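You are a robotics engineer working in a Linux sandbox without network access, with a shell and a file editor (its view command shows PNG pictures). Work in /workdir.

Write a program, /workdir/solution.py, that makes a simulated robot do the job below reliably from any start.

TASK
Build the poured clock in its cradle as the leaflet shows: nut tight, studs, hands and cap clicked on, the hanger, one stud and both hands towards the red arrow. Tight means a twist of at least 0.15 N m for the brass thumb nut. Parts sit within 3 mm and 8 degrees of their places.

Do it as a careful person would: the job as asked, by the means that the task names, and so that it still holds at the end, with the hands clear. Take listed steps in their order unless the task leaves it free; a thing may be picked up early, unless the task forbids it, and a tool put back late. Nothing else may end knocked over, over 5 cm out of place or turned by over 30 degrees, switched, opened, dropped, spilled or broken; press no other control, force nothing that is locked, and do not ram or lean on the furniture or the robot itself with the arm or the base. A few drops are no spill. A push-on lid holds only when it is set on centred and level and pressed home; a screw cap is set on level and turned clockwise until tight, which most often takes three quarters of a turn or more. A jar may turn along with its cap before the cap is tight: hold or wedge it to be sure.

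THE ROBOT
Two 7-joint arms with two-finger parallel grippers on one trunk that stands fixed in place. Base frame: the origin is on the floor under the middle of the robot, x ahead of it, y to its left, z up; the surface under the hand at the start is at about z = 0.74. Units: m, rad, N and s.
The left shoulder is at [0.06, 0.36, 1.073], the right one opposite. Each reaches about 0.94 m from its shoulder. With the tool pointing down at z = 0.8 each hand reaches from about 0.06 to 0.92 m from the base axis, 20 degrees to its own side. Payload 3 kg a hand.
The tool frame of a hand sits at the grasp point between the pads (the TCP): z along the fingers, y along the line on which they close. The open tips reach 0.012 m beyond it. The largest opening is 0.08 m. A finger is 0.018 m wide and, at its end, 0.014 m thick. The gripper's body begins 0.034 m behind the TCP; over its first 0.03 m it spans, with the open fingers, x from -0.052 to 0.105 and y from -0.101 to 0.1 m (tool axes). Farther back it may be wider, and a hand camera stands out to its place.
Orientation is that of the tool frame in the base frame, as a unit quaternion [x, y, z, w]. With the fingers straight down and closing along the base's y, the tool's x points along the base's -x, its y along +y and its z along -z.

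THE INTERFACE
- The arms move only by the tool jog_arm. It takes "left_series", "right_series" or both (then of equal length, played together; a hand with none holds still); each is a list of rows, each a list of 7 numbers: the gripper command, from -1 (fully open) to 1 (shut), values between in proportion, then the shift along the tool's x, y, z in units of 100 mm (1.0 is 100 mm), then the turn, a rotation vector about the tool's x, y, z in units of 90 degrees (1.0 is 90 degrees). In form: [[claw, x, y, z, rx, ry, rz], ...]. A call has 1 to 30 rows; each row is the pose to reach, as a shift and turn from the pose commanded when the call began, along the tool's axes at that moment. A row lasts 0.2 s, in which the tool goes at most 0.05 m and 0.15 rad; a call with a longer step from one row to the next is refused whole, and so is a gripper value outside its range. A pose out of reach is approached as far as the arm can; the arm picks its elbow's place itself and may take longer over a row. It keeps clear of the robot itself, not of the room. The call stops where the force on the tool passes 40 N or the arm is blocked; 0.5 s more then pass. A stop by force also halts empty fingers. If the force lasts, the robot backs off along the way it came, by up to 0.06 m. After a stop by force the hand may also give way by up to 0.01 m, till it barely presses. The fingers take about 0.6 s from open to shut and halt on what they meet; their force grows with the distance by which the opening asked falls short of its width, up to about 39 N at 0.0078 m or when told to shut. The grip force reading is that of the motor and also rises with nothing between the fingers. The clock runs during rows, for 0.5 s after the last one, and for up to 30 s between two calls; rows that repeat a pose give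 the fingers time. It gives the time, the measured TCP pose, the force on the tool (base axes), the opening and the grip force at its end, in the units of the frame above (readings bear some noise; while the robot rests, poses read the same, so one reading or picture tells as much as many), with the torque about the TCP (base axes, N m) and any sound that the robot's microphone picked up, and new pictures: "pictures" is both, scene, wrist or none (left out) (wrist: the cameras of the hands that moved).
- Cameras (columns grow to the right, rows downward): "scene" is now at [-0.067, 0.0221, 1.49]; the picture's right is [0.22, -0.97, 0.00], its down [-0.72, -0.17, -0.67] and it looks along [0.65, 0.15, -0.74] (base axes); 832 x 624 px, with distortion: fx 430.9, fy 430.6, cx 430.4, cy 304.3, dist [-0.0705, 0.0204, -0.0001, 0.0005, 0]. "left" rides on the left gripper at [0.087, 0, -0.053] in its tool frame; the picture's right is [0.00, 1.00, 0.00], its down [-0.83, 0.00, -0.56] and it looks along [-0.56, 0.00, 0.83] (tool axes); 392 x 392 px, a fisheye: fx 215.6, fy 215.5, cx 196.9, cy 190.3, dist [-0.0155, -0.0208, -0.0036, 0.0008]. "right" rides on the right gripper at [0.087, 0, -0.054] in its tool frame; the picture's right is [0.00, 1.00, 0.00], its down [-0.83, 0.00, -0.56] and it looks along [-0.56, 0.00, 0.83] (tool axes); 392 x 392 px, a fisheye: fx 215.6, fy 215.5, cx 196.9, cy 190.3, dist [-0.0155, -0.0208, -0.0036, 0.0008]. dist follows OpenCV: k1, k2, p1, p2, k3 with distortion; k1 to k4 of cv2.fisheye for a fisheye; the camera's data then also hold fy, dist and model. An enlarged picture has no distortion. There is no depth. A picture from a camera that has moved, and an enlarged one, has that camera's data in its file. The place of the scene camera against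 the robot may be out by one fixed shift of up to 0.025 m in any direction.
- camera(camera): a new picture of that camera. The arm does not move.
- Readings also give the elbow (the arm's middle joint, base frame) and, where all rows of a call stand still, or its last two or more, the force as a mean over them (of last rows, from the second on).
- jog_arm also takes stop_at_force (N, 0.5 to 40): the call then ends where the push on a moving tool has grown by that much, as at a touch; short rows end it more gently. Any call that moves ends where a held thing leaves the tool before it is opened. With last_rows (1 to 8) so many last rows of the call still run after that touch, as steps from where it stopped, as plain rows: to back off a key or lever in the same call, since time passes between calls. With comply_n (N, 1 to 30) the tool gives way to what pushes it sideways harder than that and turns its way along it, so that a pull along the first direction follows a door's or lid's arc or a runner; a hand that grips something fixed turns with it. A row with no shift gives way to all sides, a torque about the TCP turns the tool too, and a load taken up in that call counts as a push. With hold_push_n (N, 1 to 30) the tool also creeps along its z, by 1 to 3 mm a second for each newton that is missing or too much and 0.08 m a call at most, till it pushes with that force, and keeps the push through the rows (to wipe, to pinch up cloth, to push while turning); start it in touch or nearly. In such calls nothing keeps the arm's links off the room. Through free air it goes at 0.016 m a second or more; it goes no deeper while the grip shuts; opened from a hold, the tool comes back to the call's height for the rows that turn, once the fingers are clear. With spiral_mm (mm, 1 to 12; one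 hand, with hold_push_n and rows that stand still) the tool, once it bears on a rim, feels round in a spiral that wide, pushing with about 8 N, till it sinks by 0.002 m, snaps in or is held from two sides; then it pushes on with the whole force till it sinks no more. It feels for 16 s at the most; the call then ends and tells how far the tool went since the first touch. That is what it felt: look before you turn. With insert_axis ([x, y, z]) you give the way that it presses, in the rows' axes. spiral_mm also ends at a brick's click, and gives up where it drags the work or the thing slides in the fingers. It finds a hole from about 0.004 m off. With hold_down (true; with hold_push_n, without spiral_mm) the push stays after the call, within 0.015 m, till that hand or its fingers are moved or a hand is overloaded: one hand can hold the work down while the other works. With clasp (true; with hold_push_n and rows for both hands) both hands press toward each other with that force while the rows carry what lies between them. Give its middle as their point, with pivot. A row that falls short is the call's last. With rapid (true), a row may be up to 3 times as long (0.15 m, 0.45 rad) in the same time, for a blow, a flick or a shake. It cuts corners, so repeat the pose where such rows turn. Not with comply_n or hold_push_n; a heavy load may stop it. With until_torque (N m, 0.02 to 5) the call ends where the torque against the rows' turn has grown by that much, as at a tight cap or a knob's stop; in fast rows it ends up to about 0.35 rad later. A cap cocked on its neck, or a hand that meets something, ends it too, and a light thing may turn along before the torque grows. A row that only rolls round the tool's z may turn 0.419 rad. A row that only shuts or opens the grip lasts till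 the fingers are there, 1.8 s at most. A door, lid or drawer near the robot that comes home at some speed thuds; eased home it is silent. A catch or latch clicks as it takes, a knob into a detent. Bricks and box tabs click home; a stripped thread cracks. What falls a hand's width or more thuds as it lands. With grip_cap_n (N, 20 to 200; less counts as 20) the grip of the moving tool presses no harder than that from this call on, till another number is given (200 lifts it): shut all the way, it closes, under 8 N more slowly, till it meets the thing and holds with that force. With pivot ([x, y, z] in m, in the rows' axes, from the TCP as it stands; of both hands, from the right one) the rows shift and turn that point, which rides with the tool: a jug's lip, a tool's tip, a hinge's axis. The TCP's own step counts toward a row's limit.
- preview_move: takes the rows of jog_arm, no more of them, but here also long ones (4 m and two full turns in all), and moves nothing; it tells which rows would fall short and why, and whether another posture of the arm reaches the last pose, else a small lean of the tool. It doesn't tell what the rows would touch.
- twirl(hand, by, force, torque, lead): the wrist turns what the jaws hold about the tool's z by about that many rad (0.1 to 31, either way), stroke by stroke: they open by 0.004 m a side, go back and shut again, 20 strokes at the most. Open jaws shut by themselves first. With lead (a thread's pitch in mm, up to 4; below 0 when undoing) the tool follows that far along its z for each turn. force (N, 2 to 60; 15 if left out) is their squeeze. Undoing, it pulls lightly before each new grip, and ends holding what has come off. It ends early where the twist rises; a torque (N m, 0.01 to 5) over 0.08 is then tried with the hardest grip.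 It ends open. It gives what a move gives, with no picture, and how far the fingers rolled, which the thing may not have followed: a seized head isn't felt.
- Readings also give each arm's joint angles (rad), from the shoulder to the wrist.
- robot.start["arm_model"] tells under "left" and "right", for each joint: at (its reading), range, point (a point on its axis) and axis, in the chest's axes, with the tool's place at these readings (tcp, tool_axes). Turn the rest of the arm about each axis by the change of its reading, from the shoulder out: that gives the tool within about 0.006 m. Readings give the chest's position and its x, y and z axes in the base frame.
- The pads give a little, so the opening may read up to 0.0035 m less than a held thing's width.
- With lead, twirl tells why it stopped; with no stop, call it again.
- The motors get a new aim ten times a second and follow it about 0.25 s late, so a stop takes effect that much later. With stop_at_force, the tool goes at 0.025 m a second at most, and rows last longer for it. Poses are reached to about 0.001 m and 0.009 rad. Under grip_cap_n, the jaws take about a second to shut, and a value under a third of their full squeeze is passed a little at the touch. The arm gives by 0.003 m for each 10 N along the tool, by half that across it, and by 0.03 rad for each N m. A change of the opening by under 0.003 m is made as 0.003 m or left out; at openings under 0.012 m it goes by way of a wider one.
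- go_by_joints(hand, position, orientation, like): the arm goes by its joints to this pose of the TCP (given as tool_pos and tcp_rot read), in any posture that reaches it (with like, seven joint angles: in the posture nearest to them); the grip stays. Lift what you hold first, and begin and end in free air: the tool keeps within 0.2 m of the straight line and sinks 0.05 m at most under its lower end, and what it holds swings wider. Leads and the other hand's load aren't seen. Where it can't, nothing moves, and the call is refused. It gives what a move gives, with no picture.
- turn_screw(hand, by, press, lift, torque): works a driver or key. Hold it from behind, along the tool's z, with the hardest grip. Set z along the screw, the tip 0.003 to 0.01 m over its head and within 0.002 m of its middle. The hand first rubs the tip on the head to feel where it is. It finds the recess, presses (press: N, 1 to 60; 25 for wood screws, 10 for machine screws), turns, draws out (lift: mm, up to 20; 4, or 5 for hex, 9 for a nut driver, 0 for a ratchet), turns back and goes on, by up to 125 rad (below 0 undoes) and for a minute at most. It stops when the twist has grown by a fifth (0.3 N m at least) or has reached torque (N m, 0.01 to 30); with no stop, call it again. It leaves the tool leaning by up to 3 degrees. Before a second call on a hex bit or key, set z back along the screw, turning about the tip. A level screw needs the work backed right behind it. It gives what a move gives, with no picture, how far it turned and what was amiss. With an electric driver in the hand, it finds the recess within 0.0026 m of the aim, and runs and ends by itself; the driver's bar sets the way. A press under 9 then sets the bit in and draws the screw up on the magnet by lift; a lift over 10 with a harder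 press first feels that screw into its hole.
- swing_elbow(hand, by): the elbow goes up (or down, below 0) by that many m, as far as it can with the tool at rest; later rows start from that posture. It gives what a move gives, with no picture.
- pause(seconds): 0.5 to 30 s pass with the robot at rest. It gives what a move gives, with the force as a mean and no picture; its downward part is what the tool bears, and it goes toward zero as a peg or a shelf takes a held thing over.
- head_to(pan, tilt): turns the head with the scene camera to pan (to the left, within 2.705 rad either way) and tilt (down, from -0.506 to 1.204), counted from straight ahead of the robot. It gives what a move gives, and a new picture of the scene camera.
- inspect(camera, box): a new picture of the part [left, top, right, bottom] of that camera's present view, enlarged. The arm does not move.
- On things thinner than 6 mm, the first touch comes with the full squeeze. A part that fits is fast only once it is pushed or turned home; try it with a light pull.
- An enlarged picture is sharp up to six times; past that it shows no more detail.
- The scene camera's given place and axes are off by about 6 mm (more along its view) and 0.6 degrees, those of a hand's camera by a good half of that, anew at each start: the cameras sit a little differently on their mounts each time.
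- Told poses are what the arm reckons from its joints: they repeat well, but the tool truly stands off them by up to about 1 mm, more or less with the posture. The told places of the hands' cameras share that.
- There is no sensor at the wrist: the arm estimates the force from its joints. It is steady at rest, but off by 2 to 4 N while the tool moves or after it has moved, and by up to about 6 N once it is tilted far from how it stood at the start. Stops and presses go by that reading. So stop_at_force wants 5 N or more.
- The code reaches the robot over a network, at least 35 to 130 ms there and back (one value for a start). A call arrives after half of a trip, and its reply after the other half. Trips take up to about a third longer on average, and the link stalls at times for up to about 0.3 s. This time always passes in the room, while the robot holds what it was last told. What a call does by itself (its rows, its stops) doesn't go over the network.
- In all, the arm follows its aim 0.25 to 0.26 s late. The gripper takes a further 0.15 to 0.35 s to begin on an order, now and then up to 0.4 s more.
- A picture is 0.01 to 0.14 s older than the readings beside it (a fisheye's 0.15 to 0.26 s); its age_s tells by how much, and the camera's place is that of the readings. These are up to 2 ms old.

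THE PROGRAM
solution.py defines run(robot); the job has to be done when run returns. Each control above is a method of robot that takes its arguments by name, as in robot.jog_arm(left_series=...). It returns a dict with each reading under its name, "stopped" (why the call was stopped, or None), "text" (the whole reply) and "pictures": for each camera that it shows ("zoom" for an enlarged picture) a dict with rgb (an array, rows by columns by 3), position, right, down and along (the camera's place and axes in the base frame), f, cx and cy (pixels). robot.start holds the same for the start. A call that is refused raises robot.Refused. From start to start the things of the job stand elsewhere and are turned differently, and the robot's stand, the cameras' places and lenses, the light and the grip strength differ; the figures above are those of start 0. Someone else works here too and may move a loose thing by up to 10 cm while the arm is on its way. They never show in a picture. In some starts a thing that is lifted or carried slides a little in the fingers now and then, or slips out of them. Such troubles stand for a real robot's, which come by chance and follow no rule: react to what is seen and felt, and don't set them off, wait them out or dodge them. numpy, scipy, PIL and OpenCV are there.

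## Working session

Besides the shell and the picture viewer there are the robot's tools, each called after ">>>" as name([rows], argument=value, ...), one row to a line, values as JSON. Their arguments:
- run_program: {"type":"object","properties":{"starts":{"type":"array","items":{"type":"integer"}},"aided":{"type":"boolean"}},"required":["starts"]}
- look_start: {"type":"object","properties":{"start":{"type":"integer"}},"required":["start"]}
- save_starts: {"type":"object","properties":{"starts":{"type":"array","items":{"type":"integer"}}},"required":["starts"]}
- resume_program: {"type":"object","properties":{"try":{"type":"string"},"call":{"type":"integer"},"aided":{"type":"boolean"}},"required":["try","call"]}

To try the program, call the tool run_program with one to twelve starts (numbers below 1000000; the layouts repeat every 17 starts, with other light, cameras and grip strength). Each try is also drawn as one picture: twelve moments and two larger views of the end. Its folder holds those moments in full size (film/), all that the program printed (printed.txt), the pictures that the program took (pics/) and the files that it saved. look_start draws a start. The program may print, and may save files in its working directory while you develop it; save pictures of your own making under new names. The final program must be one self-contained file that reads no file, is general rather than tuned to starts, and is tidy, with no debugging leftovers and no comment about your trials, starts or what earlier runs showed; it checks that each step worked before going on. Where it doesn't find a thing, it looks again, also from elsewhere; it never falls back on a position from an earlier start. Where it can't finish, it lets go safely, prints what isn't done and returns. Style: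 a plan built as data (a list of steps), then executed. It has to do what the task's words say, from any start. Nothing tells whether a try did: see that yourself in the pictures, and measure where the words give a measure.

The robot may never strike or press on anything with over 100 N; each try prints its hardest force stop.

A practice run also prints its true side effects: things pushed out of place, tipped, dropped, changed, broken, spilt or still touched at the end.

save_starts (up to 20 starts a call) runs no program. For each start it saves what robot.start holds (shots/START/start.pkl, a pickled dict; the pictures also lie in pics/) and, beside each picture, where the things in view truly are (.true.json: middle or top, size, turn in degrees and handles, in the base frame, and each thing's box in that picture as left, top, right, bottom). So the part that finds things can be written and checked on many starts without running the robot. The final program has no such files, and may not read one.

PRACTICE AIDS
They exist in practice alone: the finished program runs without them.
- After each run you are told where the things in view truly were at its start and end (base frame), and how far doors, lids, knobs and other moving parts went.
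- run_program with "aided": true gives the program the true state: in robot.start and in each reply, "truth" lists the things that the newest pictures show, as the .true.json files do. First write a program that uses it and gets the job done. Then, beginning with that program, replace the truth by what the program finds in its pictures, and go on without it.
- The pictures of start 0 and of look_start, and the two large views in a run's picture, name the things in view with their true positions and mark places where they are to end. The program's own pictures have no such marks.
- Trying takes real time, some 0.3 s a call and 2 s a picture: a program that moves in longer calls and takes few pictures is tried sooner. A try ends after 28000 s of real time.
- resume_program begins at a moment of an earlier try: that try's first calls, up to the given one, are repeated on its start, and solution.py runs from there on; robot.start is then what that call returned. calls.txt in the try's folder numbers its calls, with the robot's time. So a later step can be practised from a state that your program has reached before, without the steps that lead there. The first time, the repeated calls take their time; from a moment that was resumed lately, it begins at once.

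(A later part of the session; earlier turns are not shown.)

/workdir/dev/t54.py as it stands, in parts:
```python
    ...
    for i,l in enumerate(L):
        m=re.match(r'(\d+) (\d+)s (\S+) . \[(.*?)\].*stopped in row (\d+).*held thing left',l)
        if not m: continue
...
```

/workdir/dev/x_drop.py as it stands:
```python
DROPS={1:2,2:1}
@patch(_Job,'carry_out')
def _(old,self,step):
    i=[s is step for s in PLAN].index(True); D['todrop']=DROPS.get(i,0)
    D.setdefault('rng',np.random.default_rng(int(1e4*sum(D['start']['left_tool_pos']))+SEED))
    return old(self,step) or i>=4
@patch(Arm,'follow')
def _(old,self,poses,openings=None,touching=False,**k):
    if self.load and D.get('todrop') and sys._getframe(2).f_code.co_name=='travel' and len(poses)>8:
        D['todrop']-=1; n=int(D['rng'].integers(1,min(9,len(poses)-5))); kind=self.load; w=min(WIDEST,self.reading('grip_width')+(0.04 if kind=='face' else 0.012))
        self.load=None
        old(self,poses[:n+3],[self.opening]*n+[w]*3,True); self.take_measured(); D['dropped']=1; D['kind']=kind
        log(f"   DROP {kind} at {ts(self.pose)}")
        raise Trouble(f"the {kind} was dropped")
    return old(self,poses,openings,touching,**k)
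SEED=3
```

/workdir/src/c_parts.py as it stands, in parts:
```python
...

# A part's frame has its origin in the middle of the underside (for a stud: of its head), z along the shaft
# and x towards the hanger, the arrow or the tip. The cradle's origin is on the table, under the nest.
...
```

>>> run_program(starts=[425,429,430,431], aided=true)

```text
start 425: the program ran to its end; ended at 563 s after 227 calls; force stops 0; side effects: none; picture: runs/083_start425/film.png
truly, at the start (base frame, m): clock cradle middle [0.697, 0.156, 0.763], turned 82.0 degrees; black clock movement middle [0.519, 0.473, 0.773], turned 141.0 degrees; poured clock face middle [0.715, 0.483, 0.782], turned -91.0 degrees; brass thumb nut middle [0.518, -0.181, 0.749], turned -162.0 degrees; brass hour stud middle [0.682, -0.274, 0.747], turned 53.0 degrees; brass hour stud middle [0.643, -0.219, 0.756], turned 173.0 degrees; brass hour stud middle [0.749, -0.214, 0.756], turned 124.0 degrees; brass hour stud middle [0.65, -0.114, 0.756], turned -118.0 degrees; short yellow hand middle [0.64, -0.085, 0.759], turned -90.0 degrees; long white hand middle [0.649, -0.145, 0.759], turned -90.0 degrees; red centre cap middle [0.696, -0.203, 0.753], turned -131.0 degrees; clock hand board middle [0.678, -0.15, 0.749], turned -90.0 degrees; clock face board middle [0.665, 0.485, 0.759], turned -91.0 degrees
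truly, at the end (base frame, m): clock cradle middle [0.697, 0.156, 0.763], turned 82.0 degrees; black clock movement middle [0.519, 0.473, 0.773], turned 141.0 degrees; poured clock face middle [0.715, 0.483, 0.782], turned -91.0 degrees; brass thumb nut middle [0.518, -0.181, 0.749], turned -162.0 degrees; brass hour stud middle [0.682, -0.274, 0.747], turned 53.0 degrees; brass hour stud middle [0.643, -0.219, 0.756], turned 173.0 degrees; brass hour stud middle [0.749, -0.214, 0.756], turned 124.0 degrees; brass hour stud middle [0.65, -0.114, 0.756], turned -118.0 degrees; short yellow hand middle [0.43, -0.015, 0.742], turned -145.0 degrees; long white hand middle [0.483, 0.106, 0.742], turned -120.0 degrees; red centre cap middle [0.696, -0.203, 0.753], turned -131.0 degrees; clock face board middle [0.665, 0.485, 0.759], turned -91.0 degrees
yellow hand clicked on, to the arrow: the yellow hand has slipped out of the fingers
yellow hand clicked on, to the arrow: the yellow hand is not where it was seen
yellow hand clicked on, to the arrow: the yellow hand has slipped out of the fingers
righted yellow hand
righted white hand
The clock is built.

start 429: the program ran to its end; ended at 577 s after 235 calls; force stops 0; side effects: none; picture: runs/083_start429/film.png
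truly, at the start (base frame, m): clock cradle middle [0.694, 0.036, 0.763], turned 104.0 degrees; black clock movement middle [0.513, 0.298, 0.773], turned 48.0 degrees; poured clock face middle [0.676, 0.331, 0.782], turned -97.0 degrees; brass thumb nut middle [0.397, -0.166, 0.744], turned -25.0 degrees; brass hour stud middle [0.739, -0.278, 0.756], turned 111.0 degrees; brass hour stud middle [0.671, -0.357, 0.756], turned -138.0 degrees; brass hour stud middle [0.711, -0.239, 0.756], turned 102.0 degrees; short yellow hand middle [0.64, -0.185, 0.759], turned -90.0 degrees; long white hand middle [0.649, -0.245, 0.759], turned -90.0 degrees; red centre cap middle [0.686, -0.169, 0.753], turned -86.0 degrees; clock hand board middle [0.678, -0.25, 0.749], turned -90.0 degrees; clock face board middle [0.627, 0.337, 0.759], turned -97.0 degrees
truly, at the end (base frame, m): clock cradle middle [0.694, 0.036, 0.763], turned 104.0 degrees; black clock movement middle [0.513, 0.298, 0.773], turned 48.0 degrees; poured clock face middle [0.676, 0.331, 0.782], turned -97.0 degrees; brass thumb nut middle [0.397, -0.166, 0.744], turned -25.0 degrees; brass hour stud middle [0.739, -0.278, 0.756], turned 111.0 degrees; brass hour stud middle [0.671, -0.357, 0.756], turned -138.0 degrees; brass hour stud middle [0.711, -0.239, 0.756], turned 101.0 degrees; short yellow hand middle [0.437, 0.012, 0.742], turned 46.0 degrees; long white hand middle [0.436, -0.094, 0.742], turned 122.0 degrees; red centre cap middle [0.686, -0.169, 0.753], turned -86.0 degrees; clock face board middle [0.627, 0.337, 0.759], turned -97.0 degrees
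righted yellow hand
white hand clicked on, to the arrow: the white hand has slipped out of the fingers
righted white hand
white hand clicked on, to the arrow: the white hand has slipped out of the fingers
righted white hand
The clock is built.

start 430: the program ran to its end; ended at 349 s after 147 calls; force stops 0; side effects: none; picture: runs/083_start430/film.png
truly, at the start (base frame, m): clock cradle middle [0.747, 0.002, 0.763], turned 0.0 degrees; black clock movement middle [0.568, 0.279, 0.772], turned -101.0 degrees; poured clock face middle [0.774, 0.275, 0.782], turned -89.0 degrees; brass thumb nut middle [0.564, -0.25, 0.749], turned 13.0 degrees; brass hour stud middle [0.799, -0.332, 0.756], turned -164.0 degrees; brass hour stud middle [0.782, -0.253, 0.756], turned 176.0 degrees; brass hour stud middle [0.666, -0.212, 0.756], turned -35.0 degrees; brass hour stud middle [0.791, -0.406, 0.756], turned -45.0 degrees; short yellow hand middle [0.686, -0.243, 0.759], turned -92.0 degrees; long white hand middle [0.692, -0.303, 0.759], turned -92.0 degrees; red centre cap middle [0.825, -0.176, 0.744], turned -116.0 degrees; clock hand board middle [0.721, -0.309, 0.749], turned -92.0 degrees; clock face board middle [0.724, 0.274, 0.759], turned -89.0 degrees; clock leaflet middle [0.997, 0.009, 0.873], turned -90.0 degrees
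truly, at the end (base frame, m): clock cradle middle [0.747, 0.002, 0.763], turned 0.0 degrees; black clock movement middle [0.568, 0.279, 0.772], turned -101.0 degrees; poured clock face middle [0.774, 0.275, 0.782], turned -89.0 degrees; brass thumb nut middle [0.564, -0.25, 0.749], turned 13.0 degrees; brass hour stud middle [0.799, -0.332, 0.756], turned -164.0 degrees; brass hour stud middle [0.782, -0.253, 0.756], turned 176.0 degrees; brass hour stud middle [0.666, -0.212, 0.756], turned -35.0 degrees; brass hour stud middle [0.791, -0.406, 0.756], turned -45.0 degrees; short yellow hand middle [0.473, 0.013, 0.742], turned -45.0 degrees; long white hand middle [0.484, -0.106, 0.742], turned -61.0 degrees; red centre cap middle [0.825, -0.176, 0.744], turned -116.0 degrees
righted yellow hand
righted white hand
The clock is built.

start 431: the program ran to its end; ended at 396 s after 161 calls; force stops 0; side effects: none; picture: runs/083_start431/film.png
truly, at the start (base frame, m): clock cradle middle [0.686, -0.07, 0.763], turned 90.0 degrees; black clock movement middle [0.539, 0.274, 0.773], turned 166.0 degrees; poured clock face middle [0.7, 0.333, 0.782], turned -100.0 degrees; brass thumb nut middle [0.395, -0.247, 0.744], turned -66.0 degrees; brass hour stud middle [0.842, -0.361, 0.746], turned 92.0 degrees; brass hour stud middle [0.738, -0.201, 0.756], turned -161.0 degrees; brass hour stud middle [0.752, -0.285, 0.756], turned 69.0 degrees; brass hour stud middle [0.785, -0.42, 0.747], turned -42.0 degrees; short yellow hand middle [0.64, -0.235, 0.759], turned -90.0 degrees; long white hand middle [0.649, -0.295, 0.759], turned -90.0 degrees; red centre cap middle [0.724, -0.281, 0.753], turned -14.0 degrees; clock hand board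 middle [0.678, -0.3, 0.749], turned -90.0 degrees; clock face board middle [0.651, 0.342, 0.759], turned -100.0 degrees; clock leaflet middle [0.95, 0.008, 0.873], turned -90.0 degrees
truly, at the end (base frame, m): clock cradle middle [0.686, -0.07, 0.763], turned 90.0 degrees; black clock movement middle [0.539, 0.274, 0.773], turned 166.0 degrees; poured clock face middle [0.7, 0.333, 0.782], turned -100.0 degrees; brass thumb nut middle [0.395, -0.247, 0.744], turned -66.0 degrees; brass hour stud middle [0.842, -0.361, 0.746], turned 92.0 degrees; brass hour stud middle [0.738, -0.201, 0.756], turned -161.0 degrees; brass hour stud middle [0.752, -0.285, 0.756], turned 69.0 degrees; brass hour stud middle [0.785, -0.42, 0.747], turned -42.0 degrees; short yellow hand middle [0.447, -0.012, 0.742], turned 136.0 degrees; long white hand middle [0.441, 0.101, 0.742], turned 135.0 degrees; red centre cap middle [0.724, -0.281, 0.753], turned -14.0 degrees; clock face board middle [0.651, 0.342, 0.759], turned -100.0 degrees
righted yellow hand
righted white hand
The clock is built.
```

```bash
cd /workdir; for s in 425 429 430 431; do echo "== $s"; grep  "underside\|>>>\|s put_down" runs/083_start$s/log.txt | uniq | sed -E 's/ +/ /g; s/underside //; s/ hand//; s/stopped in row//; s/clicked on, to the arrow//' | awk '/forced/&&f{f=0;next} /forced/{f=1} {print}' | cut -c1-120; done
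```

```text
== 425
 yellow [0.27000001072883606] forced [([640, -85, 759], 0)]
44 106s put_down<take l [446.4 -26.3 777.6] hd -45 ln 49 rl -0 F[-1. -2. 4.] w14.8 
 yellow [0.0010000000474974513, 0.004000000189989805] [([437, -19, 742], 178)]
72 186s put_down<take l [412.5 31.2 781.2] hd -75 ln -45 rl 0 F[ 1. 2. -2.] w0.0  9 (left): the held thing left the tool
>>> yellow : the yellow hand has slipped out of the fingers
>>> yellow : the yellow hand is not where it was seen
 yellow [0.004999999888241291, 0.004000000189989805] [([424, 46, 742], 178)]
109 277s put_down<take l [412.4 35.1 781. ] hd -87 ln -43 rl 12 F[ 1. 1. -1.] w0.0  12 (left): the held thing left the t
>>> yellow : the yellow hand has slipped out of the fingers
 yellow [0.10400000214576721] [([405, 28, 742], 0)]
>>> righted yellow
164 412s put_down<take l [503.3 95.2 787.6] hd -30 ln 56 rl -1 F[-0. 1. 3.] w14.6 
 white [0.003000000026077032, 0.006000000052154064] [([486, 106, 742], 178)]
195 492s put_down<take r [431.2 169.6 779.9] hd 120 ln 70 rl -0 F[-5. 1. 0.] w14.6 
 white [0.17800000309944153] [([445, 149, 742], 0)]
>>> righted white
>>> The clock is built.
== 429
 yellow [0.2370000034570694] forced [([640, -185, 759], 0)]
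44 105s put_down<take l [476.8 -27.6 776.9] hd -44 ln 51 rl 2 F[-0. -0. 9.] w14.6 
 yellow [0.054999999701976776, 0.35100001096725464] [([470, -21, 742], 0)]
>>> righted yellow
100 252s put_down<take l [ 459.3 -131. 790.6] hd -90 ln 49 rl 0 F[-2. -4. 9.] w14.8 
 white [0.0010000000474974513] [([449, -115, 742], 178)]
>>> white : the white hand has slipped out of the fingers
 white [0.0020000000949949026] [([450, -116, 742], 178)]
149 376s put_down<take r [510. -51.7 782.9] hd 30 ln 53 rl -0 F[-2. -2. 2.] w14.5 
 white [0.004000000189989805, 0.007000000216066837] [([477, -66, 742], 178)]
180 457s put_down<take l [514.7 -65.6 780.6] hd 16 ln 65 rl 2 F[-1. 1. 5.] w14.5 
 white [0.07599999755620956, 0.14300000667572021] [([483, -83, 742], 0)]
>>> righted white
>>> white : the white hand has slipped out of the fingers
 white [0.052000001072883606, 0.10899999737739563] [([435, -89, 742], 0)]
>>> righted white
>>> The clock is built.
== 430
 yellow [0.15299999713897705] forced [([686, -243, 759], 0)]
 yellow [0.06800000369548798] [([468, -10, 742], 0)]
>>> righted yellow
88 215s put_down<take r [501.8 -96.6 786.8] hd 30 ln 54 rl -0 F[-0. -0. 2.] w14.9 
 white [0.003000000026077032, 0.0020000000949949026] [([486, -107, 742], 178)]
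114 276s put_down<take r [ 420.3 -160.8 785.2] hd 45 ln -45 rl -0 F[-1. 0. -2.] w14.5 
 white [0.05900000035762787] [([434, -140, 742], 0)]
>>> righted white
>>> The clock is built.
== 431
 yellow [0.21699999272823334] forced [([640, -235, 759], 0)]
43 102s put_down<take l [487.4 -27.4 775.6] hd -45 ln 48 rl 0 F[ 4. -2. 6.] w14.8 
 yellow [0.003000000026077032, 0.010999999940395355] [([478, -17, 742], 178)]
71 176s put_down<take r [471.2 42.1 767.9] hd 75 ln 65 rl 1 F[1. 1. 0.] w14.6 
 yellow [0.14300000667572021] [([469, 20, 742], 0)]
>>> righted yellow
127 311s put_down<take r [509. 107.4 786.9] hd -14 ln 57 rl 1 F[1. 1. 3.] w14.8 
 white [0.07699999958276749, 0.1379999965429306] [([490, 125, 742], 0)]
>>> righted white
>>> The clock is built.
```

```bash
cd /workdir; cat runs/*/printed.txt | grep -o "the [a-z ]* has slipped" | sort | uniq -c; grep "route\|shift_clear\|set_aside" runs/083_start430/log.txt | head -12 | cut -c1-170; ls dev/drops | head
```

```text
     10 the cap has slipped
     15 the movement has slipped
     17 the nut has slipped
     32 the stud has slipped
      6 the white hand has slipped
      5 the yellow hand has slipped
   route 0.1s none
   route 5.2s none
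   route 2.1s none
   route 1.4s none
   route 5.7s none
   route 11.1s none
34 92s travel<set_aside r [459.7   0.2 802.1] hd 45 ln 0 rl -30 F[-1.  0. -0.] w7.2   J[ 1.1  0.5 -0.2  2.2 -0.7  0.7  0.7] e1.31
35 98s lower<set_aside r [460.4   0.2 759.6] hd 45 ln 0 rl -30 F[-0. -1.  1.] w7.2 stopped in row 30 (right hand): the force on the tool change 
36 100s let_go<set_aside r [461.8  -0.3 761.9] hd 45 ln 0 rl -30 F[ 3. -1.  4.] w16.3  
   route 0.6s right cost 1.29 mid [ 0.  0. 11.] pick [453.2 -22.1 753.1] hd 39 ln 0 rl -0 place [744.2 -12.9 819.8] hd 90 ln 0 rl 0
59 146s travel<set_aside r [460.6   0.4 804. ] hd 45 ln -0 rl 0 F[0. 1. 2.] w14.7   J[ 0.5  0.5  0.2  2.2 -0.2  0.4  0.1] e1.32
60 146s lower<set_aside r [460.5   0.3 802.7] hd 45 ln -0 rl 0 F[-0.  1.  1.] w14.7  
dev/drops
```

```bash
cd /workdir; sed -i 's/^DROPS=.*/DROPS={1:1,3:1,4:1,6:1,8:1,9:1,10:1}/; s/^SEED=.*/SEED=11/' dev/x_drop.py; cp -r src dev/backup/src_084; EXTRA=dev/x_drop.py dev/mk
```

```text
(no output)
```

>>> run_program(starts=[432,433,434,435,436,437,438,439], aided=true)

```text
start 432: the program ran to its end; ended at 1937 s after 844 calls; force stops 0; side effects: none; picture: runs/084_start432/film.png
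truly, at the start (base frame, m): clock cradle middle [0.641, 0.084, 0.763], turned -114.0 degrees; black clock movement middle [0.35, 0.274, 0.764], turned 46.0 degrees; poured clock face middle [0.728, 0.35, 0.782], turned -90.0 degrees; brass thumb nut middle [0.545, -0.333, 0.753], turned 19.0 degrees; brass hour stud middle [0.719, -0.199, 0.756], turned 24.0 degrees; brass hour stud middle [0.645, -0.15, 0.756], turned -38.0 degrees; short yellow hand middle [0.637, -0.178, 0.759], turned -92.0 degrees; long white hand middle [0.645, -0.239, 0.759], turned -92.0 degrees; red centre cap middle [0.634, -0.287, 0.753], turned 179.0 degrees; clock hand board middle [0.673, -0.244, 0.749], turned -92.0 degrees; clock face board middle [0.678, 0.35, 0.759], turned -90.0 degrees
truly, at the end (base frame, m): clock cradle middle [0.641, 0.083, 0.763], turned -114.0 degrees; black clock movement middle [0.637, 0.086, 0.794], turned -114.0 degrees; poured clock face middle [0.629, 0.089, 0.789], turned -113.0 degrees; brass thumb nut middle [0.628, 0.09, 0.796], turned 30.0 degrees; brass hour stud middle [0.657, 0.154, 0.794], turned 47.0 degrees; brass hour stud middle [0.6, 0.023, 0.794], turned 9.0 degrees; brass hour stud middle [0.694, 0.06, 0.794], turned -25.0 degrees; brass hour stud middle [0.564, 0.117, 0.794], turned 82.0 degrees; short yellow hand middle [0.645, 0.082, 0.805], turned -113.0 degrees; long white hand middle [0.653, 0.079, 0.811], turned -114.0 degrees; red centre cap middle [0.628, 0.09, 0.818], turned 136.0 degrees
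movement into the nest, hanger to the arrow: the movement was dropped
nut tight, a stud hole to the arrow: the nut was dropped
first stud clicked in: the stud was dropped
third stud clicked in: the stud was dropped
fourth stud clicked in: the stud is not where it was seen
fourth stud clicked in: the stud has slipped out of the fingers
yellow hand clicked on, to the arrow: the yellow hand was dropped
yellow hand clicked on, to the arrow: the fingers have missed the yellow hand
white hand clicked on, to the arrow: the white hand was dropped
white hand clicked on, to the arrow: the white hand has moved
cap clicked on: the cap was dropped
The clock is built.

start 433: the program ran to its end; ended at 2538 s after 1012 calls; force stops 0; side effects: none; picture: runs/084_start433/film.png
truly, at the start (base frame, m): clock cradle middle [0.756, 0.108, 0.763], turned -14.0 degrees; black clock movement middle [0.503, 0.332, 0.768], turned 131.0 degrees; poured clock face middle [0.745, 0.414, 0.782], turned -96.0 degrees; brass thumb nut middle [0.592, -0.136, 0.753], turned -121.0 degrees; brass hour stud middle [0.701, -0.089, 0.756], turned -61.0 degrees; brass hour stud middle [0.863, -0.103, 0.756], turned -124.0 degrees; brass hour stud middle [0.781, -0.284, 0.756], turned 47.0 degrees; brass hour stud middle [0.898, -0.134, 0.747], turned 165.0 degrees; short yellow hand middle [0.681, -0.124, 0.759], turned -89.0 degrees; long white hand middle [0.691, -0.184, 0.759], turned -89.0 degrees; red centre cap middle [0.752, -0.148, 0.753], turned 152.0 degrees; clock hand board middle [0.72, -0.189, 0.749], turned -89.0 degrees; clock face board middle [0.695, 0.42, 0.759], turned -96.0 degrees
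truly, at the end (base frame, m): clock cradle middle [0.755, 0.107, 0.763], turned -14.0 degrees; black clock movement middle [0.754, 0.1, 0.794], turned -14.0 degrees; poured clock face middle [0.752, 0.091, 0.789], turned -105.0 degrees; brass thumb nut middle [0.752, 0.092, 0.796], turned -98.0 degrees; brass hour stud middle [0.77, 0.16, 0.794], turned 91.0 degrees; brass hour stud middle [0.875, 0.0, 0.747], turned -114.0 degrees; brass hour stud middle [0.733, 0.023, 0.794], turned -179.0 degrees; brass hour stud middle [0.683, 0.11, 0.794], turned -172.0 degrees; short yellow hand middle [0.756, 0.109, 0.805], turned -14.0 degrees; long white hand middle [0.758, 0.118, 0.811], turned -14.0 degrees; red centre cap middle [0.752, 0.092, 0.818], turned 136.0 degrees
movement into the nest, hanger to the arrow: the movement is not where it was seen
movement into the nest, hanger to the arrow: the movement was dropped
nut tight, a stud hole to the arrow: the nut was dropped
nut tight, a stud hole to the arrow: the face has turned away from the arrow
first stud clicked in: the stud was dropped
second stud clicked in: the stud and its place are not seen where they were
second stud clicked in: the stud has slipped out of the fingers
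third stud clicked in: the stud was dropped
third stud clicked in: there is no room for the fingers
fourth stud clicked in: there is no room for the fingers
fourth stud clicked in: there is no room for the fingers
fourth stud clicked in: there is no room for the fingers
fourth stud clicked in: there is no room for the fingers
fourth stud clicked in: there is no room for the fingers
fourth stud clicked in: there is no room for the fingers
fourth stud clicked in: there is no room for the fingers
fourth stud clicked in: there is no room for the fingers
fourth stud clicked in: there is no room for the fingers
fourth stud clicked in: there is no room for the fingers
yellow hand clicked on, to the arrow: the yellow hand was dropped
yellow hand clicked on, to the arrow: the yellow hand has slipped out of the fingers
white hand clicked on, to the arrow: the white hand was dropped
cap clicked on: the cap was dropped
The clock is built.

start 434: the program ran to its end; ended at 1637 s after 748 calls; force stops 0; side effects: none; picture: runs/084_start434/film.png
truly, at the start (base frame, m): clock cradle middle [0.697, -0.054, 0.763], turned 77.0 degrees; black clock movement middle [0.53, 0.182, 0.773], turned 7.0 degrees; poured clock face middle [0.728, 0.262, 0.782], turned -89.0 degrees; brass thumb nut middle [0.527, -0.252, 0.753], turned -3.0 degrees; brass hour stud middle [0.692, -0.357, 0.756], turned -123.0 degrees; brass hour stud middle [0.738, -0.37, 0.756], turned 172.0 degrees; brass hour stud middle [0.754, -0.221, 0.746], turned -38.0 degrees; brass hour stud middle [0.684, -0.323, 0.756], turned 32.0 degrees; short yellow hand middle [0.627, -0.297, 0.759], turned -93.0 degrees; long white hand middle [0.633, -0.357, 0.759], turned -93.0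 degrees; red centre cap middle [0.745, -0.337, 0.753], turned -70.0 degrees; clock hand board middle [0.661, -0.364, 0.749], turned -93.0 degrees
truly, at the end (base frame, m): clock cradle middle [0.698, -0.055, 0.763], turned 77.0 degrees; black clock movement middle [0.705, -0.056, 0.794], turned 77.0 degrees; poured clock face middle [0.713, -0.058, 0.789], turned -104.0 degrees; brass thumb nut middle [0.714, -0.058, 0.796], turned -20.0 degrees; brass hour stud middle [0.731, 0.011, 0.794], turned -89.0 degrees; brass hour stud middle [0.644, -0.041, 0.794], turned 164.0 degrees; brass hour stud middle [0.696, -0.127, 0.794], turned -129.0 degrees; brass hour stud middle [0.782, -0.076, 0.794], turned 58.0 degrees; short yellow hand middle [0.696, -0.054, 0.805], turned 77.0 degrees; long white hand middle [0.687, -0.052, 0.811], turned 77.0 degrees; red centre cap middle [0.714, -0.058, 0.818], turned -53.0 degrees; clock hand board middle [0.661, -0.364, 0.749], turned -93.0 degrees
movement into the nest, hanger to the arrow: the movement was dropped
nut tight, a stud hole to the arrow: the nut was dropped
first stud clicked in: the stud was dropped
third stud clicked in: the stud was dropped
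yellow hand clicked on, to the arrow: the yellow hand was dropped
white hand clicked on, to the arrow: the white hand was dropped
white hand clicked on, to the arrow: the white hand has slipped out of the fingers
cap clicked on: the cap was dropped
The clock is built.

start 435: the program ran to its end; ended at 1723 s after 767 calls; force stops 0; side effects: none; picture: runs/084_start435/film.png
truly, at the start (base frame, m): clock cradle middle [0.638, 0.122, 0.763], turned -5.0 degrees; black clock movement middle [0.562, 0.411, 0.77], turned 97.0 degrees; poured clock face middle [0.781, 0.493, 0.782], turned -91.0 degrees; brass thumb nut middle [0.529, -0.141, 0.753], turned -79.0 degrees; brass hour stud middle [0.62, -0.19, 0.756], turned -174.0 degrees; brass hour stud middle [0.7, -0.062, 0.756], turned -64.0 degrees; brass hour stud middle [0.745, -0.128, 0.756], turned 147.0 degrees; short yellow hand middle [0.64, -0.085, 0.759], turned -90.0 degrees; long white hand middle [0.649, -0.145, 0.759], turned -90.0 degrees; red centre cap middle [0.712, -0.209, 0.753], turned -26.0 degrees; clock hand board middle [0.678, -0.15, 0.749], turned -90.0 degrees
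truly, at the end (base frame, m): clock cradle middle [0.721, 0.093, 0.763], turned -6.0 degrees; black clock movement middle [0.721, 0.087, 0.794], turned -6.0 degrees; poured clock face middle [0.719, 0.078, 0.789], turned -95.0 degrees; brass thumb nut middle [0.72, 0.078, 0.796], turned -27.0 degrees; brass hour stud middle [0.79, 0.071, 0.794], turned -151.0 degrees; brass hour stud middle [0.725, 0.148, 0.794], turned -54.0 degrees; brass hour stud middle [0.712, 0.007, 0.794], turned -178.0 degrees; brass hour stud middle [0.648, 0.084, 0.794], turned -101.0 degrees; short yellow hand middle [0.722, 0.096, 0.805], turned -9.0 degrees; long white hand middle [0.723, 0.105, 0.811], turned -6.0 degrees; red centre cap middle [0.72, 0.078, 0.818], turned 18.0 degrees
movement into the nest, hanger to the arrow: the movement was dropped
movement into the nest, hanger to the arrow: the movement has slipped out of the fingers
nut tight, a stud hole to the arrow: the nut was dropped
first stud clicked in: the stud was dropped
third stud clicked in: the stud was dropped
yellow hand clicked on, to the arrow: the yellow hand was dropped
white hand clicked on, to the arrow: the white hand was dropped
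cap clicked on: the cap was dropped
The clock is built.

start 436: the program ran to its end; ended at 2332 s after 872 calls; force stops 0; side effects: none; picture: runs/084_start436/film.png
truly, at the start (base frame, m): clock cradle middle [0.649, 0.102, 0.763], turned -85.0 degrees; black clock movement middle [0.545, 0.289, 0.773], turned -170.0 degrees; poured clock face middle [0.709, 0.389, 0.782], turned -84.0 degrees; brass thumb nut middle [0.524, -0.13, 0.749], turned 75.0 degrees; brass hour stud middle [0.71, -0.155, 0.756], turned 13.0 degrees; brass hour stud middle [0.679, -0.396, 0.746], turned -4.0 degrees; brass hour stud middle [0.705, -0.298, 0.756], turned -17.0 degrees; short yellow hand middle [0.64, -0.185, 0.759], turned -90.0 degrees; long white hand middle [0.649, -0.245, 0.759], turned -90.0 degrees; clock hand board middle [0.678, -0.25, 0.749], turned -90.0 degrees; clock face board middle [0.659, 0.384, 0.759], turned -84.0 degrees
truly, at the end (base frame, m): clock cradle middle [0.649, 0.103, 0.763], turned -85.0 degrees; black clock movement middle [0.643, 0.102, 0.794], turned -85.0 degrees; poured clock face middle [0.635, 0.102, 0.789], turned -86.0 degrees; brass thumb nut middle [0.634, 0.101, 0.796], turned -29.0 degrees; brass hour stud middle [0.706, 0.107, 0.794], turned -139.0 degrees; brass hour stud middle [0.63, 0.173, 0.794], turned -2.0 degrees; brass hour stud middle [0.564, 0.097, 0.794], turned 128.0 degrees; brass hour stud middle [0.64, 0.031, 0.794], turned 16.0 degrees; short yellow hand middle [0.652, 0.102, 0.805], turned -87.0 degrees; long white hand middle [0.661, 0.103, 0.811], turned -85.0 degrees; red centre cap middle [0.634, 0.101, 0.818], turned 117.0 degrees; clock face board middle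 [0.659, 0.384, 0.759], turned -84.0 degrees
movement into the nest, hanger to the arrow: the movement was dropped
nut tight, a stud hole to the arrow: the nut was dropped
nut tight, a stud hole to the arrow: the nut does not take the thread this way up
first stud clicked in: the stud was dropped
third stud clicked in: the stud is not where it was seen
third stud clicked in: the stud was dropped
yellow hand clicked on, to the arrow: the yellow hand was dropped
white hand clicked on, to the arrow: the white hand was dropped
cap clicked on: the cap was dropped
The clock is built.

start 437: the program ran to its end; ended at 2076 s after 888 calls; force stops 0; side effects: none; picture: runs/084_start437/film.png
truly, at the start (base frame, m): clock cradle middle [0.728, 0.0, 0.763], turned -90.0 degrees; black clock movement middle [0.472, 0.232, 0.768], turned 122.0 degrees; poured clock face middle [0.727, 0.294, 0.782], turned -102.0 degrees; brass thumb nut middle [0.548, -0.191, 0.744], turned -34.0 degrees; brass hour stud middle [0.786, -0.294, 0.756], turned -70.0 degrees; brass hour stud middle [0.799, -0.254, 0.756], turned 16.0 degrees; brass hour stud middle [0.791, -0.182, 0.747], turned -144.0 degrees; short yellow hand middle [0.69, -0.235, 0.759], turned -90.0 degrees; long white hand middle [0.699, -0.295, 0.759], turned -90.0 degrees; clock face board middle [0.679, 0.304, 0.759], turned -102.0 degrees; clock hand board middle [0.728, -0.3, 0.749], turned -90.0 degrees
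truly, at the end (base frame, m): clock cradle middle [0.728, 0.0, 0.763], turned -90.0 degrees; black clock movement middle [0.723, 0.0, 0.794], turned -90.0 degrees; poured clock face middle [0.713, 0.001, 0.789], turned -91.0 degrees; brass thumb nut middle [0.714, 0.0, 0.796], turned -7.0 degrees; brass hour stud middle [0.712, -0.07, 0.794], turned 28.0 degrees; brass hour stud middle [0.784, 0.0, 0.794], turned 0.0 degrees; brass hour stud middle [0.642, 0.002, 0.794], turned -169.0 degrees; brass hour stud middle [0.715, 0.072, 0.794], turned 27.0 degrees; short yellow hand middle [0.732, 0.0, 0.805], turned -90.0 degrees; long white hand middle [0.741, 0.0, 0.811], turned -90.0 degrees; red centre cap middle [0.714, 0.0, 0.818], turned -82.0 degrees
movement into the nest, hanger to the arrow: the movement was dropped
nut tight, a stud hole to the arrow: the nut was dropped
first stud clicked in: the stud was dropped
first stud clicked in: the stud and its place are not seen where they were
first stud clicked in: the stud cannot be put in as it is held
third stud clicked in: the stud was dropped
third stud clicked in: the stud has slipped out of the fingers
third stud clicked in: the stud is not where it was seen
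yellow hand clicked on, to the arrow: the yellow hand was dropped
white hand clicked on, to the arrow: the white hand was dropped
cap clicked on: the cap was dropped
The clock is built.

start 438: the program ran to its end; ended at 1956 s after 843 calls; force stops 0; side effects: none; picture: runs/084_start438/film.png
truly, at the start (base frame, m): clock cradle middle [0.693, 0.08, 0.763], turned -154.0 degrees; black clock movement middle [0.523, 0.412, 0.773], turned 82.0 degrees; poured clock face middle [0.709, 0.368, 0.782], turned -97.0 degrees; brass thumb nut middle [0.514, -0.317, 0.744], turned -164.0 degrees; brass hour stud middle [0.767, -0.166, 0.756], turned 10.0 degrees; brass hour stud middle [0.719, -0.337, 0.756], turned 12.0 degrees; brass hour stud middle [0.691, -0.216, 0.756], turned -100.0 degrees; brass hour stud middle [0.682, -0.279, 0.756], turned -177.0 degrees; short yellow hand middle [0.64, -0.185, 0.759], turned -90.0 degrees; long white hand middle [0.649, -0.245, 0.759], turned -90.0 degrees; red centre cap middle [0.777, -0.37, 0.744], turned 162.0 degrees; clock hand board middle [0.678, -0.25, 0.749], turned -90.0 degrees; clock face board middle [0.66, 0.374, 0.759], turned -97.0 degrees
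truly, at the end (base frame, m): clock cradle middle [0.694, 0.08, 0.763], turned -154.0 degrees; black clock movement middle [0.692, 0.085, 0.794], turned -154.0 degrees; poured clock face middle [0.688, 0.093, 0.789], turned -64.0 degrees; brass thumb nut middle [0.688, 0.093, 0.796], turned -146.0 degrees; brass hour stud middle [0.657, 0.157, 0.794], turned -105.0 degrees; brass hour stud middle [0.624, 0.062, 0.794], turned 86.0 degrees; brass hour stud middle [0.752, 0.124, 0.794], turned -2.0 degrees; brass hour stud middle [0.719, 0.029, 0.794], turned -109.0 degrees; short yellow hand middle [0.696, 0.077, 0.805], turned -154.0 degrees; long white hand middle [0.7, 0.069, 0.811], turned -154.0 degrees; red centre cap middle [0.688, 0.093, 0.818], turned -34.0 degrees; clock face board middle [0.66, 0.374, 0.759], turned -97.0 degrees
movement into the nest, hanger to the arrow: the movement was dropped
nut tight, a stud hole to the arrow: the nut was dropped
first stud clicked in: the stud was dropped
third stud clicked in: the stud was dropped
fourth stud clicked in: the stud has slipped out of the fingers
yellow hand clicked on, to the arrow: the yellow hand was dropped
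white hand clicked on, to the arrow: the white hand was dropped
cap clicked on: the cap was dropped
The clock is built.

start 439: the program ran to its end; ended at 3185 s after 1415 calls; force stops 1, the hardest at 40 N; side effects: none; picture: runs/084_start439/film.png
truly, at the start (base frame, m): clock cradle middle [0.727, -0.038, 0.763], turned 79.0 degrees; black clock movement middle [0.56, 0.28, 0.773], turned 158.0 degrees; poured clock face middle [0.734, 0.273, 0.782], turned -78.0 degrees; brass thumb nut middle [0.448, -0.242, 0.744], turned -168.0 degrees; brass hour stud middle [0.687, -0.333, 0.756], turned -61.0 degrees; short yellow hand middle [0.69, -0.235, 0.759], turned -90.0 degrees; long white hand middle [0.699, -0.295, 0.759], turned -90.0 degrees; clock hand board middle [0.728, -0.3, 0.749], turned -90.0 degrees
truly, at the end (base frame, m): clock cradle middle [0.728, -0.033, 0.763], turned 80.0 degrees; black clock movement middle [0.734, -0.034, 0.794], turned 80.0 degrees; poured clock face middle [0.742, -0.035, 0.789], turned -103.0 degrees; brass thumb nut middle [0.743, -0.035, 0.796], turned -172.0 degrees; brass hour stud middle [0.758, 0.035, 0.794], turned -155.0 degrees; brass hour stud middle [0.673, -0.019, 0.794], turned 134.0 degrees; brass hour stud middle [0.727, -0.104, 0.794], turned 98.0 degrees; short yellow hand middle [0.725, -0.032, 0.805], turned 80.0 degrees; long white hand middle [0.801, -0.154, 0.742], turned 84.0 degrees; red centre cap middle [0.461, 0.0, 0.744], turned -58.0 degrees
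movement into the nest, hanger to the arrow: the movement was dropped
nut tight, a stud hole to the arrow: the nut was dropped
first stud clicked in: the stud was dropped
third stud clicked in: the stud was dropped
yellow hand clicked on, to the arrow: the yellow hand was dropped
white hand clicked on, to the arrow: the white hand was dropped
white hand clicked on, to the arrow: the fingers have missed the white hand
white hand clicked on, to the arrow: the fingers have missed the white hand
white hand clicked on, to the arrow: the fingers have missed the white hand
white hand clicked on, to the arrow: no white hand is to be found
white hand clicked on, to the arrow: no white hand is to be found
white hand clicked on, to the arrow: no white hand is to be found
white hand clicked on, to the arrow: no white hand is to be found
white hand clicked on, to the arrow: no white hand is to be found
white hand clicked on, to the arrow: there is no room for the fingers
cap clicked on: the cap was dropped
cap clicked on: the cap and its place are not seen where they were
cap clicked on: the cap and its place are not seen where they were
cap clicked on: the cap and its place are not seen where they were
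cap clicked on: the cap has slipped out of the fingers
cap clicked on: the cap has slipped out of the fingers
cap clicked on: the cap and its place are not seen where they were
cap clicked on: the cap has slipped out of the fingers
cap clicked on: the cap and its place are not seen where they were
cap clicked on: the cap and its place are not seen where they were
The clock is built.
```

```bash
cd /workdir; ls; ls src dev dev/backup; wc -l src/*; diff -r src dev/backup/src_084 && echo same
```

```text
dev
pics
runs
shots
solution.py
src
start0
dev:
backup
cal.py
core.py
data.py
drops
e1.py
e10.py
e11.py
e12.py
e13.py
e2.py
e3.py
e4.py
e5.py
e6.py
e7.py
e8.py
e9.py
ed.py
face_ok.py
hook.py
hook0.py
kin.py
lg
lib.py
lib0.py
mk
mont.py
ob
pm
sv
t1.py
t10.py
t11.py
t12.py
t13.py
t14.py
t15.py
t16.py
t17.py
t18.py
t2.py
t20.py
t21.py
t22.py
t23.py
t24.py
t25.py
t26.py
t27.py
t28.py
t29.py
t29b.py
t3.py
t30.py
t31.py
t32.py
t33.py
t34.py
t35.py
t36.py
t37.py
t38.py
t39.py
t4.py
t40.py
t41.py
t42.py
t43.py
t44.py
t45.py
t46.py
t47.py
t48.py
t49.py
t5.py
t50.py
t53.py
t54.py
t55.py
t56.py
t57.py
t58.py
t59.py
t6.py
t7.py
t8.py
t9.py
vis.py
x_drop.py
x_flip.py
x_mdrop.py
x_press.py
x_press2.py
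x_turn.py
xp

dev/backup:
src_079
src_081
src_084

src:
a_base.py
b_vision.py
c_parts.py
d_arm.py
e_survey.py
f_plan.py
g_job.py
   122 src/a_base.py
   169 src/b_vision.py
   171 src/c_parts.py
   296 src/d_arm.py
   190 src/e_survey.py
   123 src/f_plan.py
   904 src/g_job.py
  1975 total
same
```

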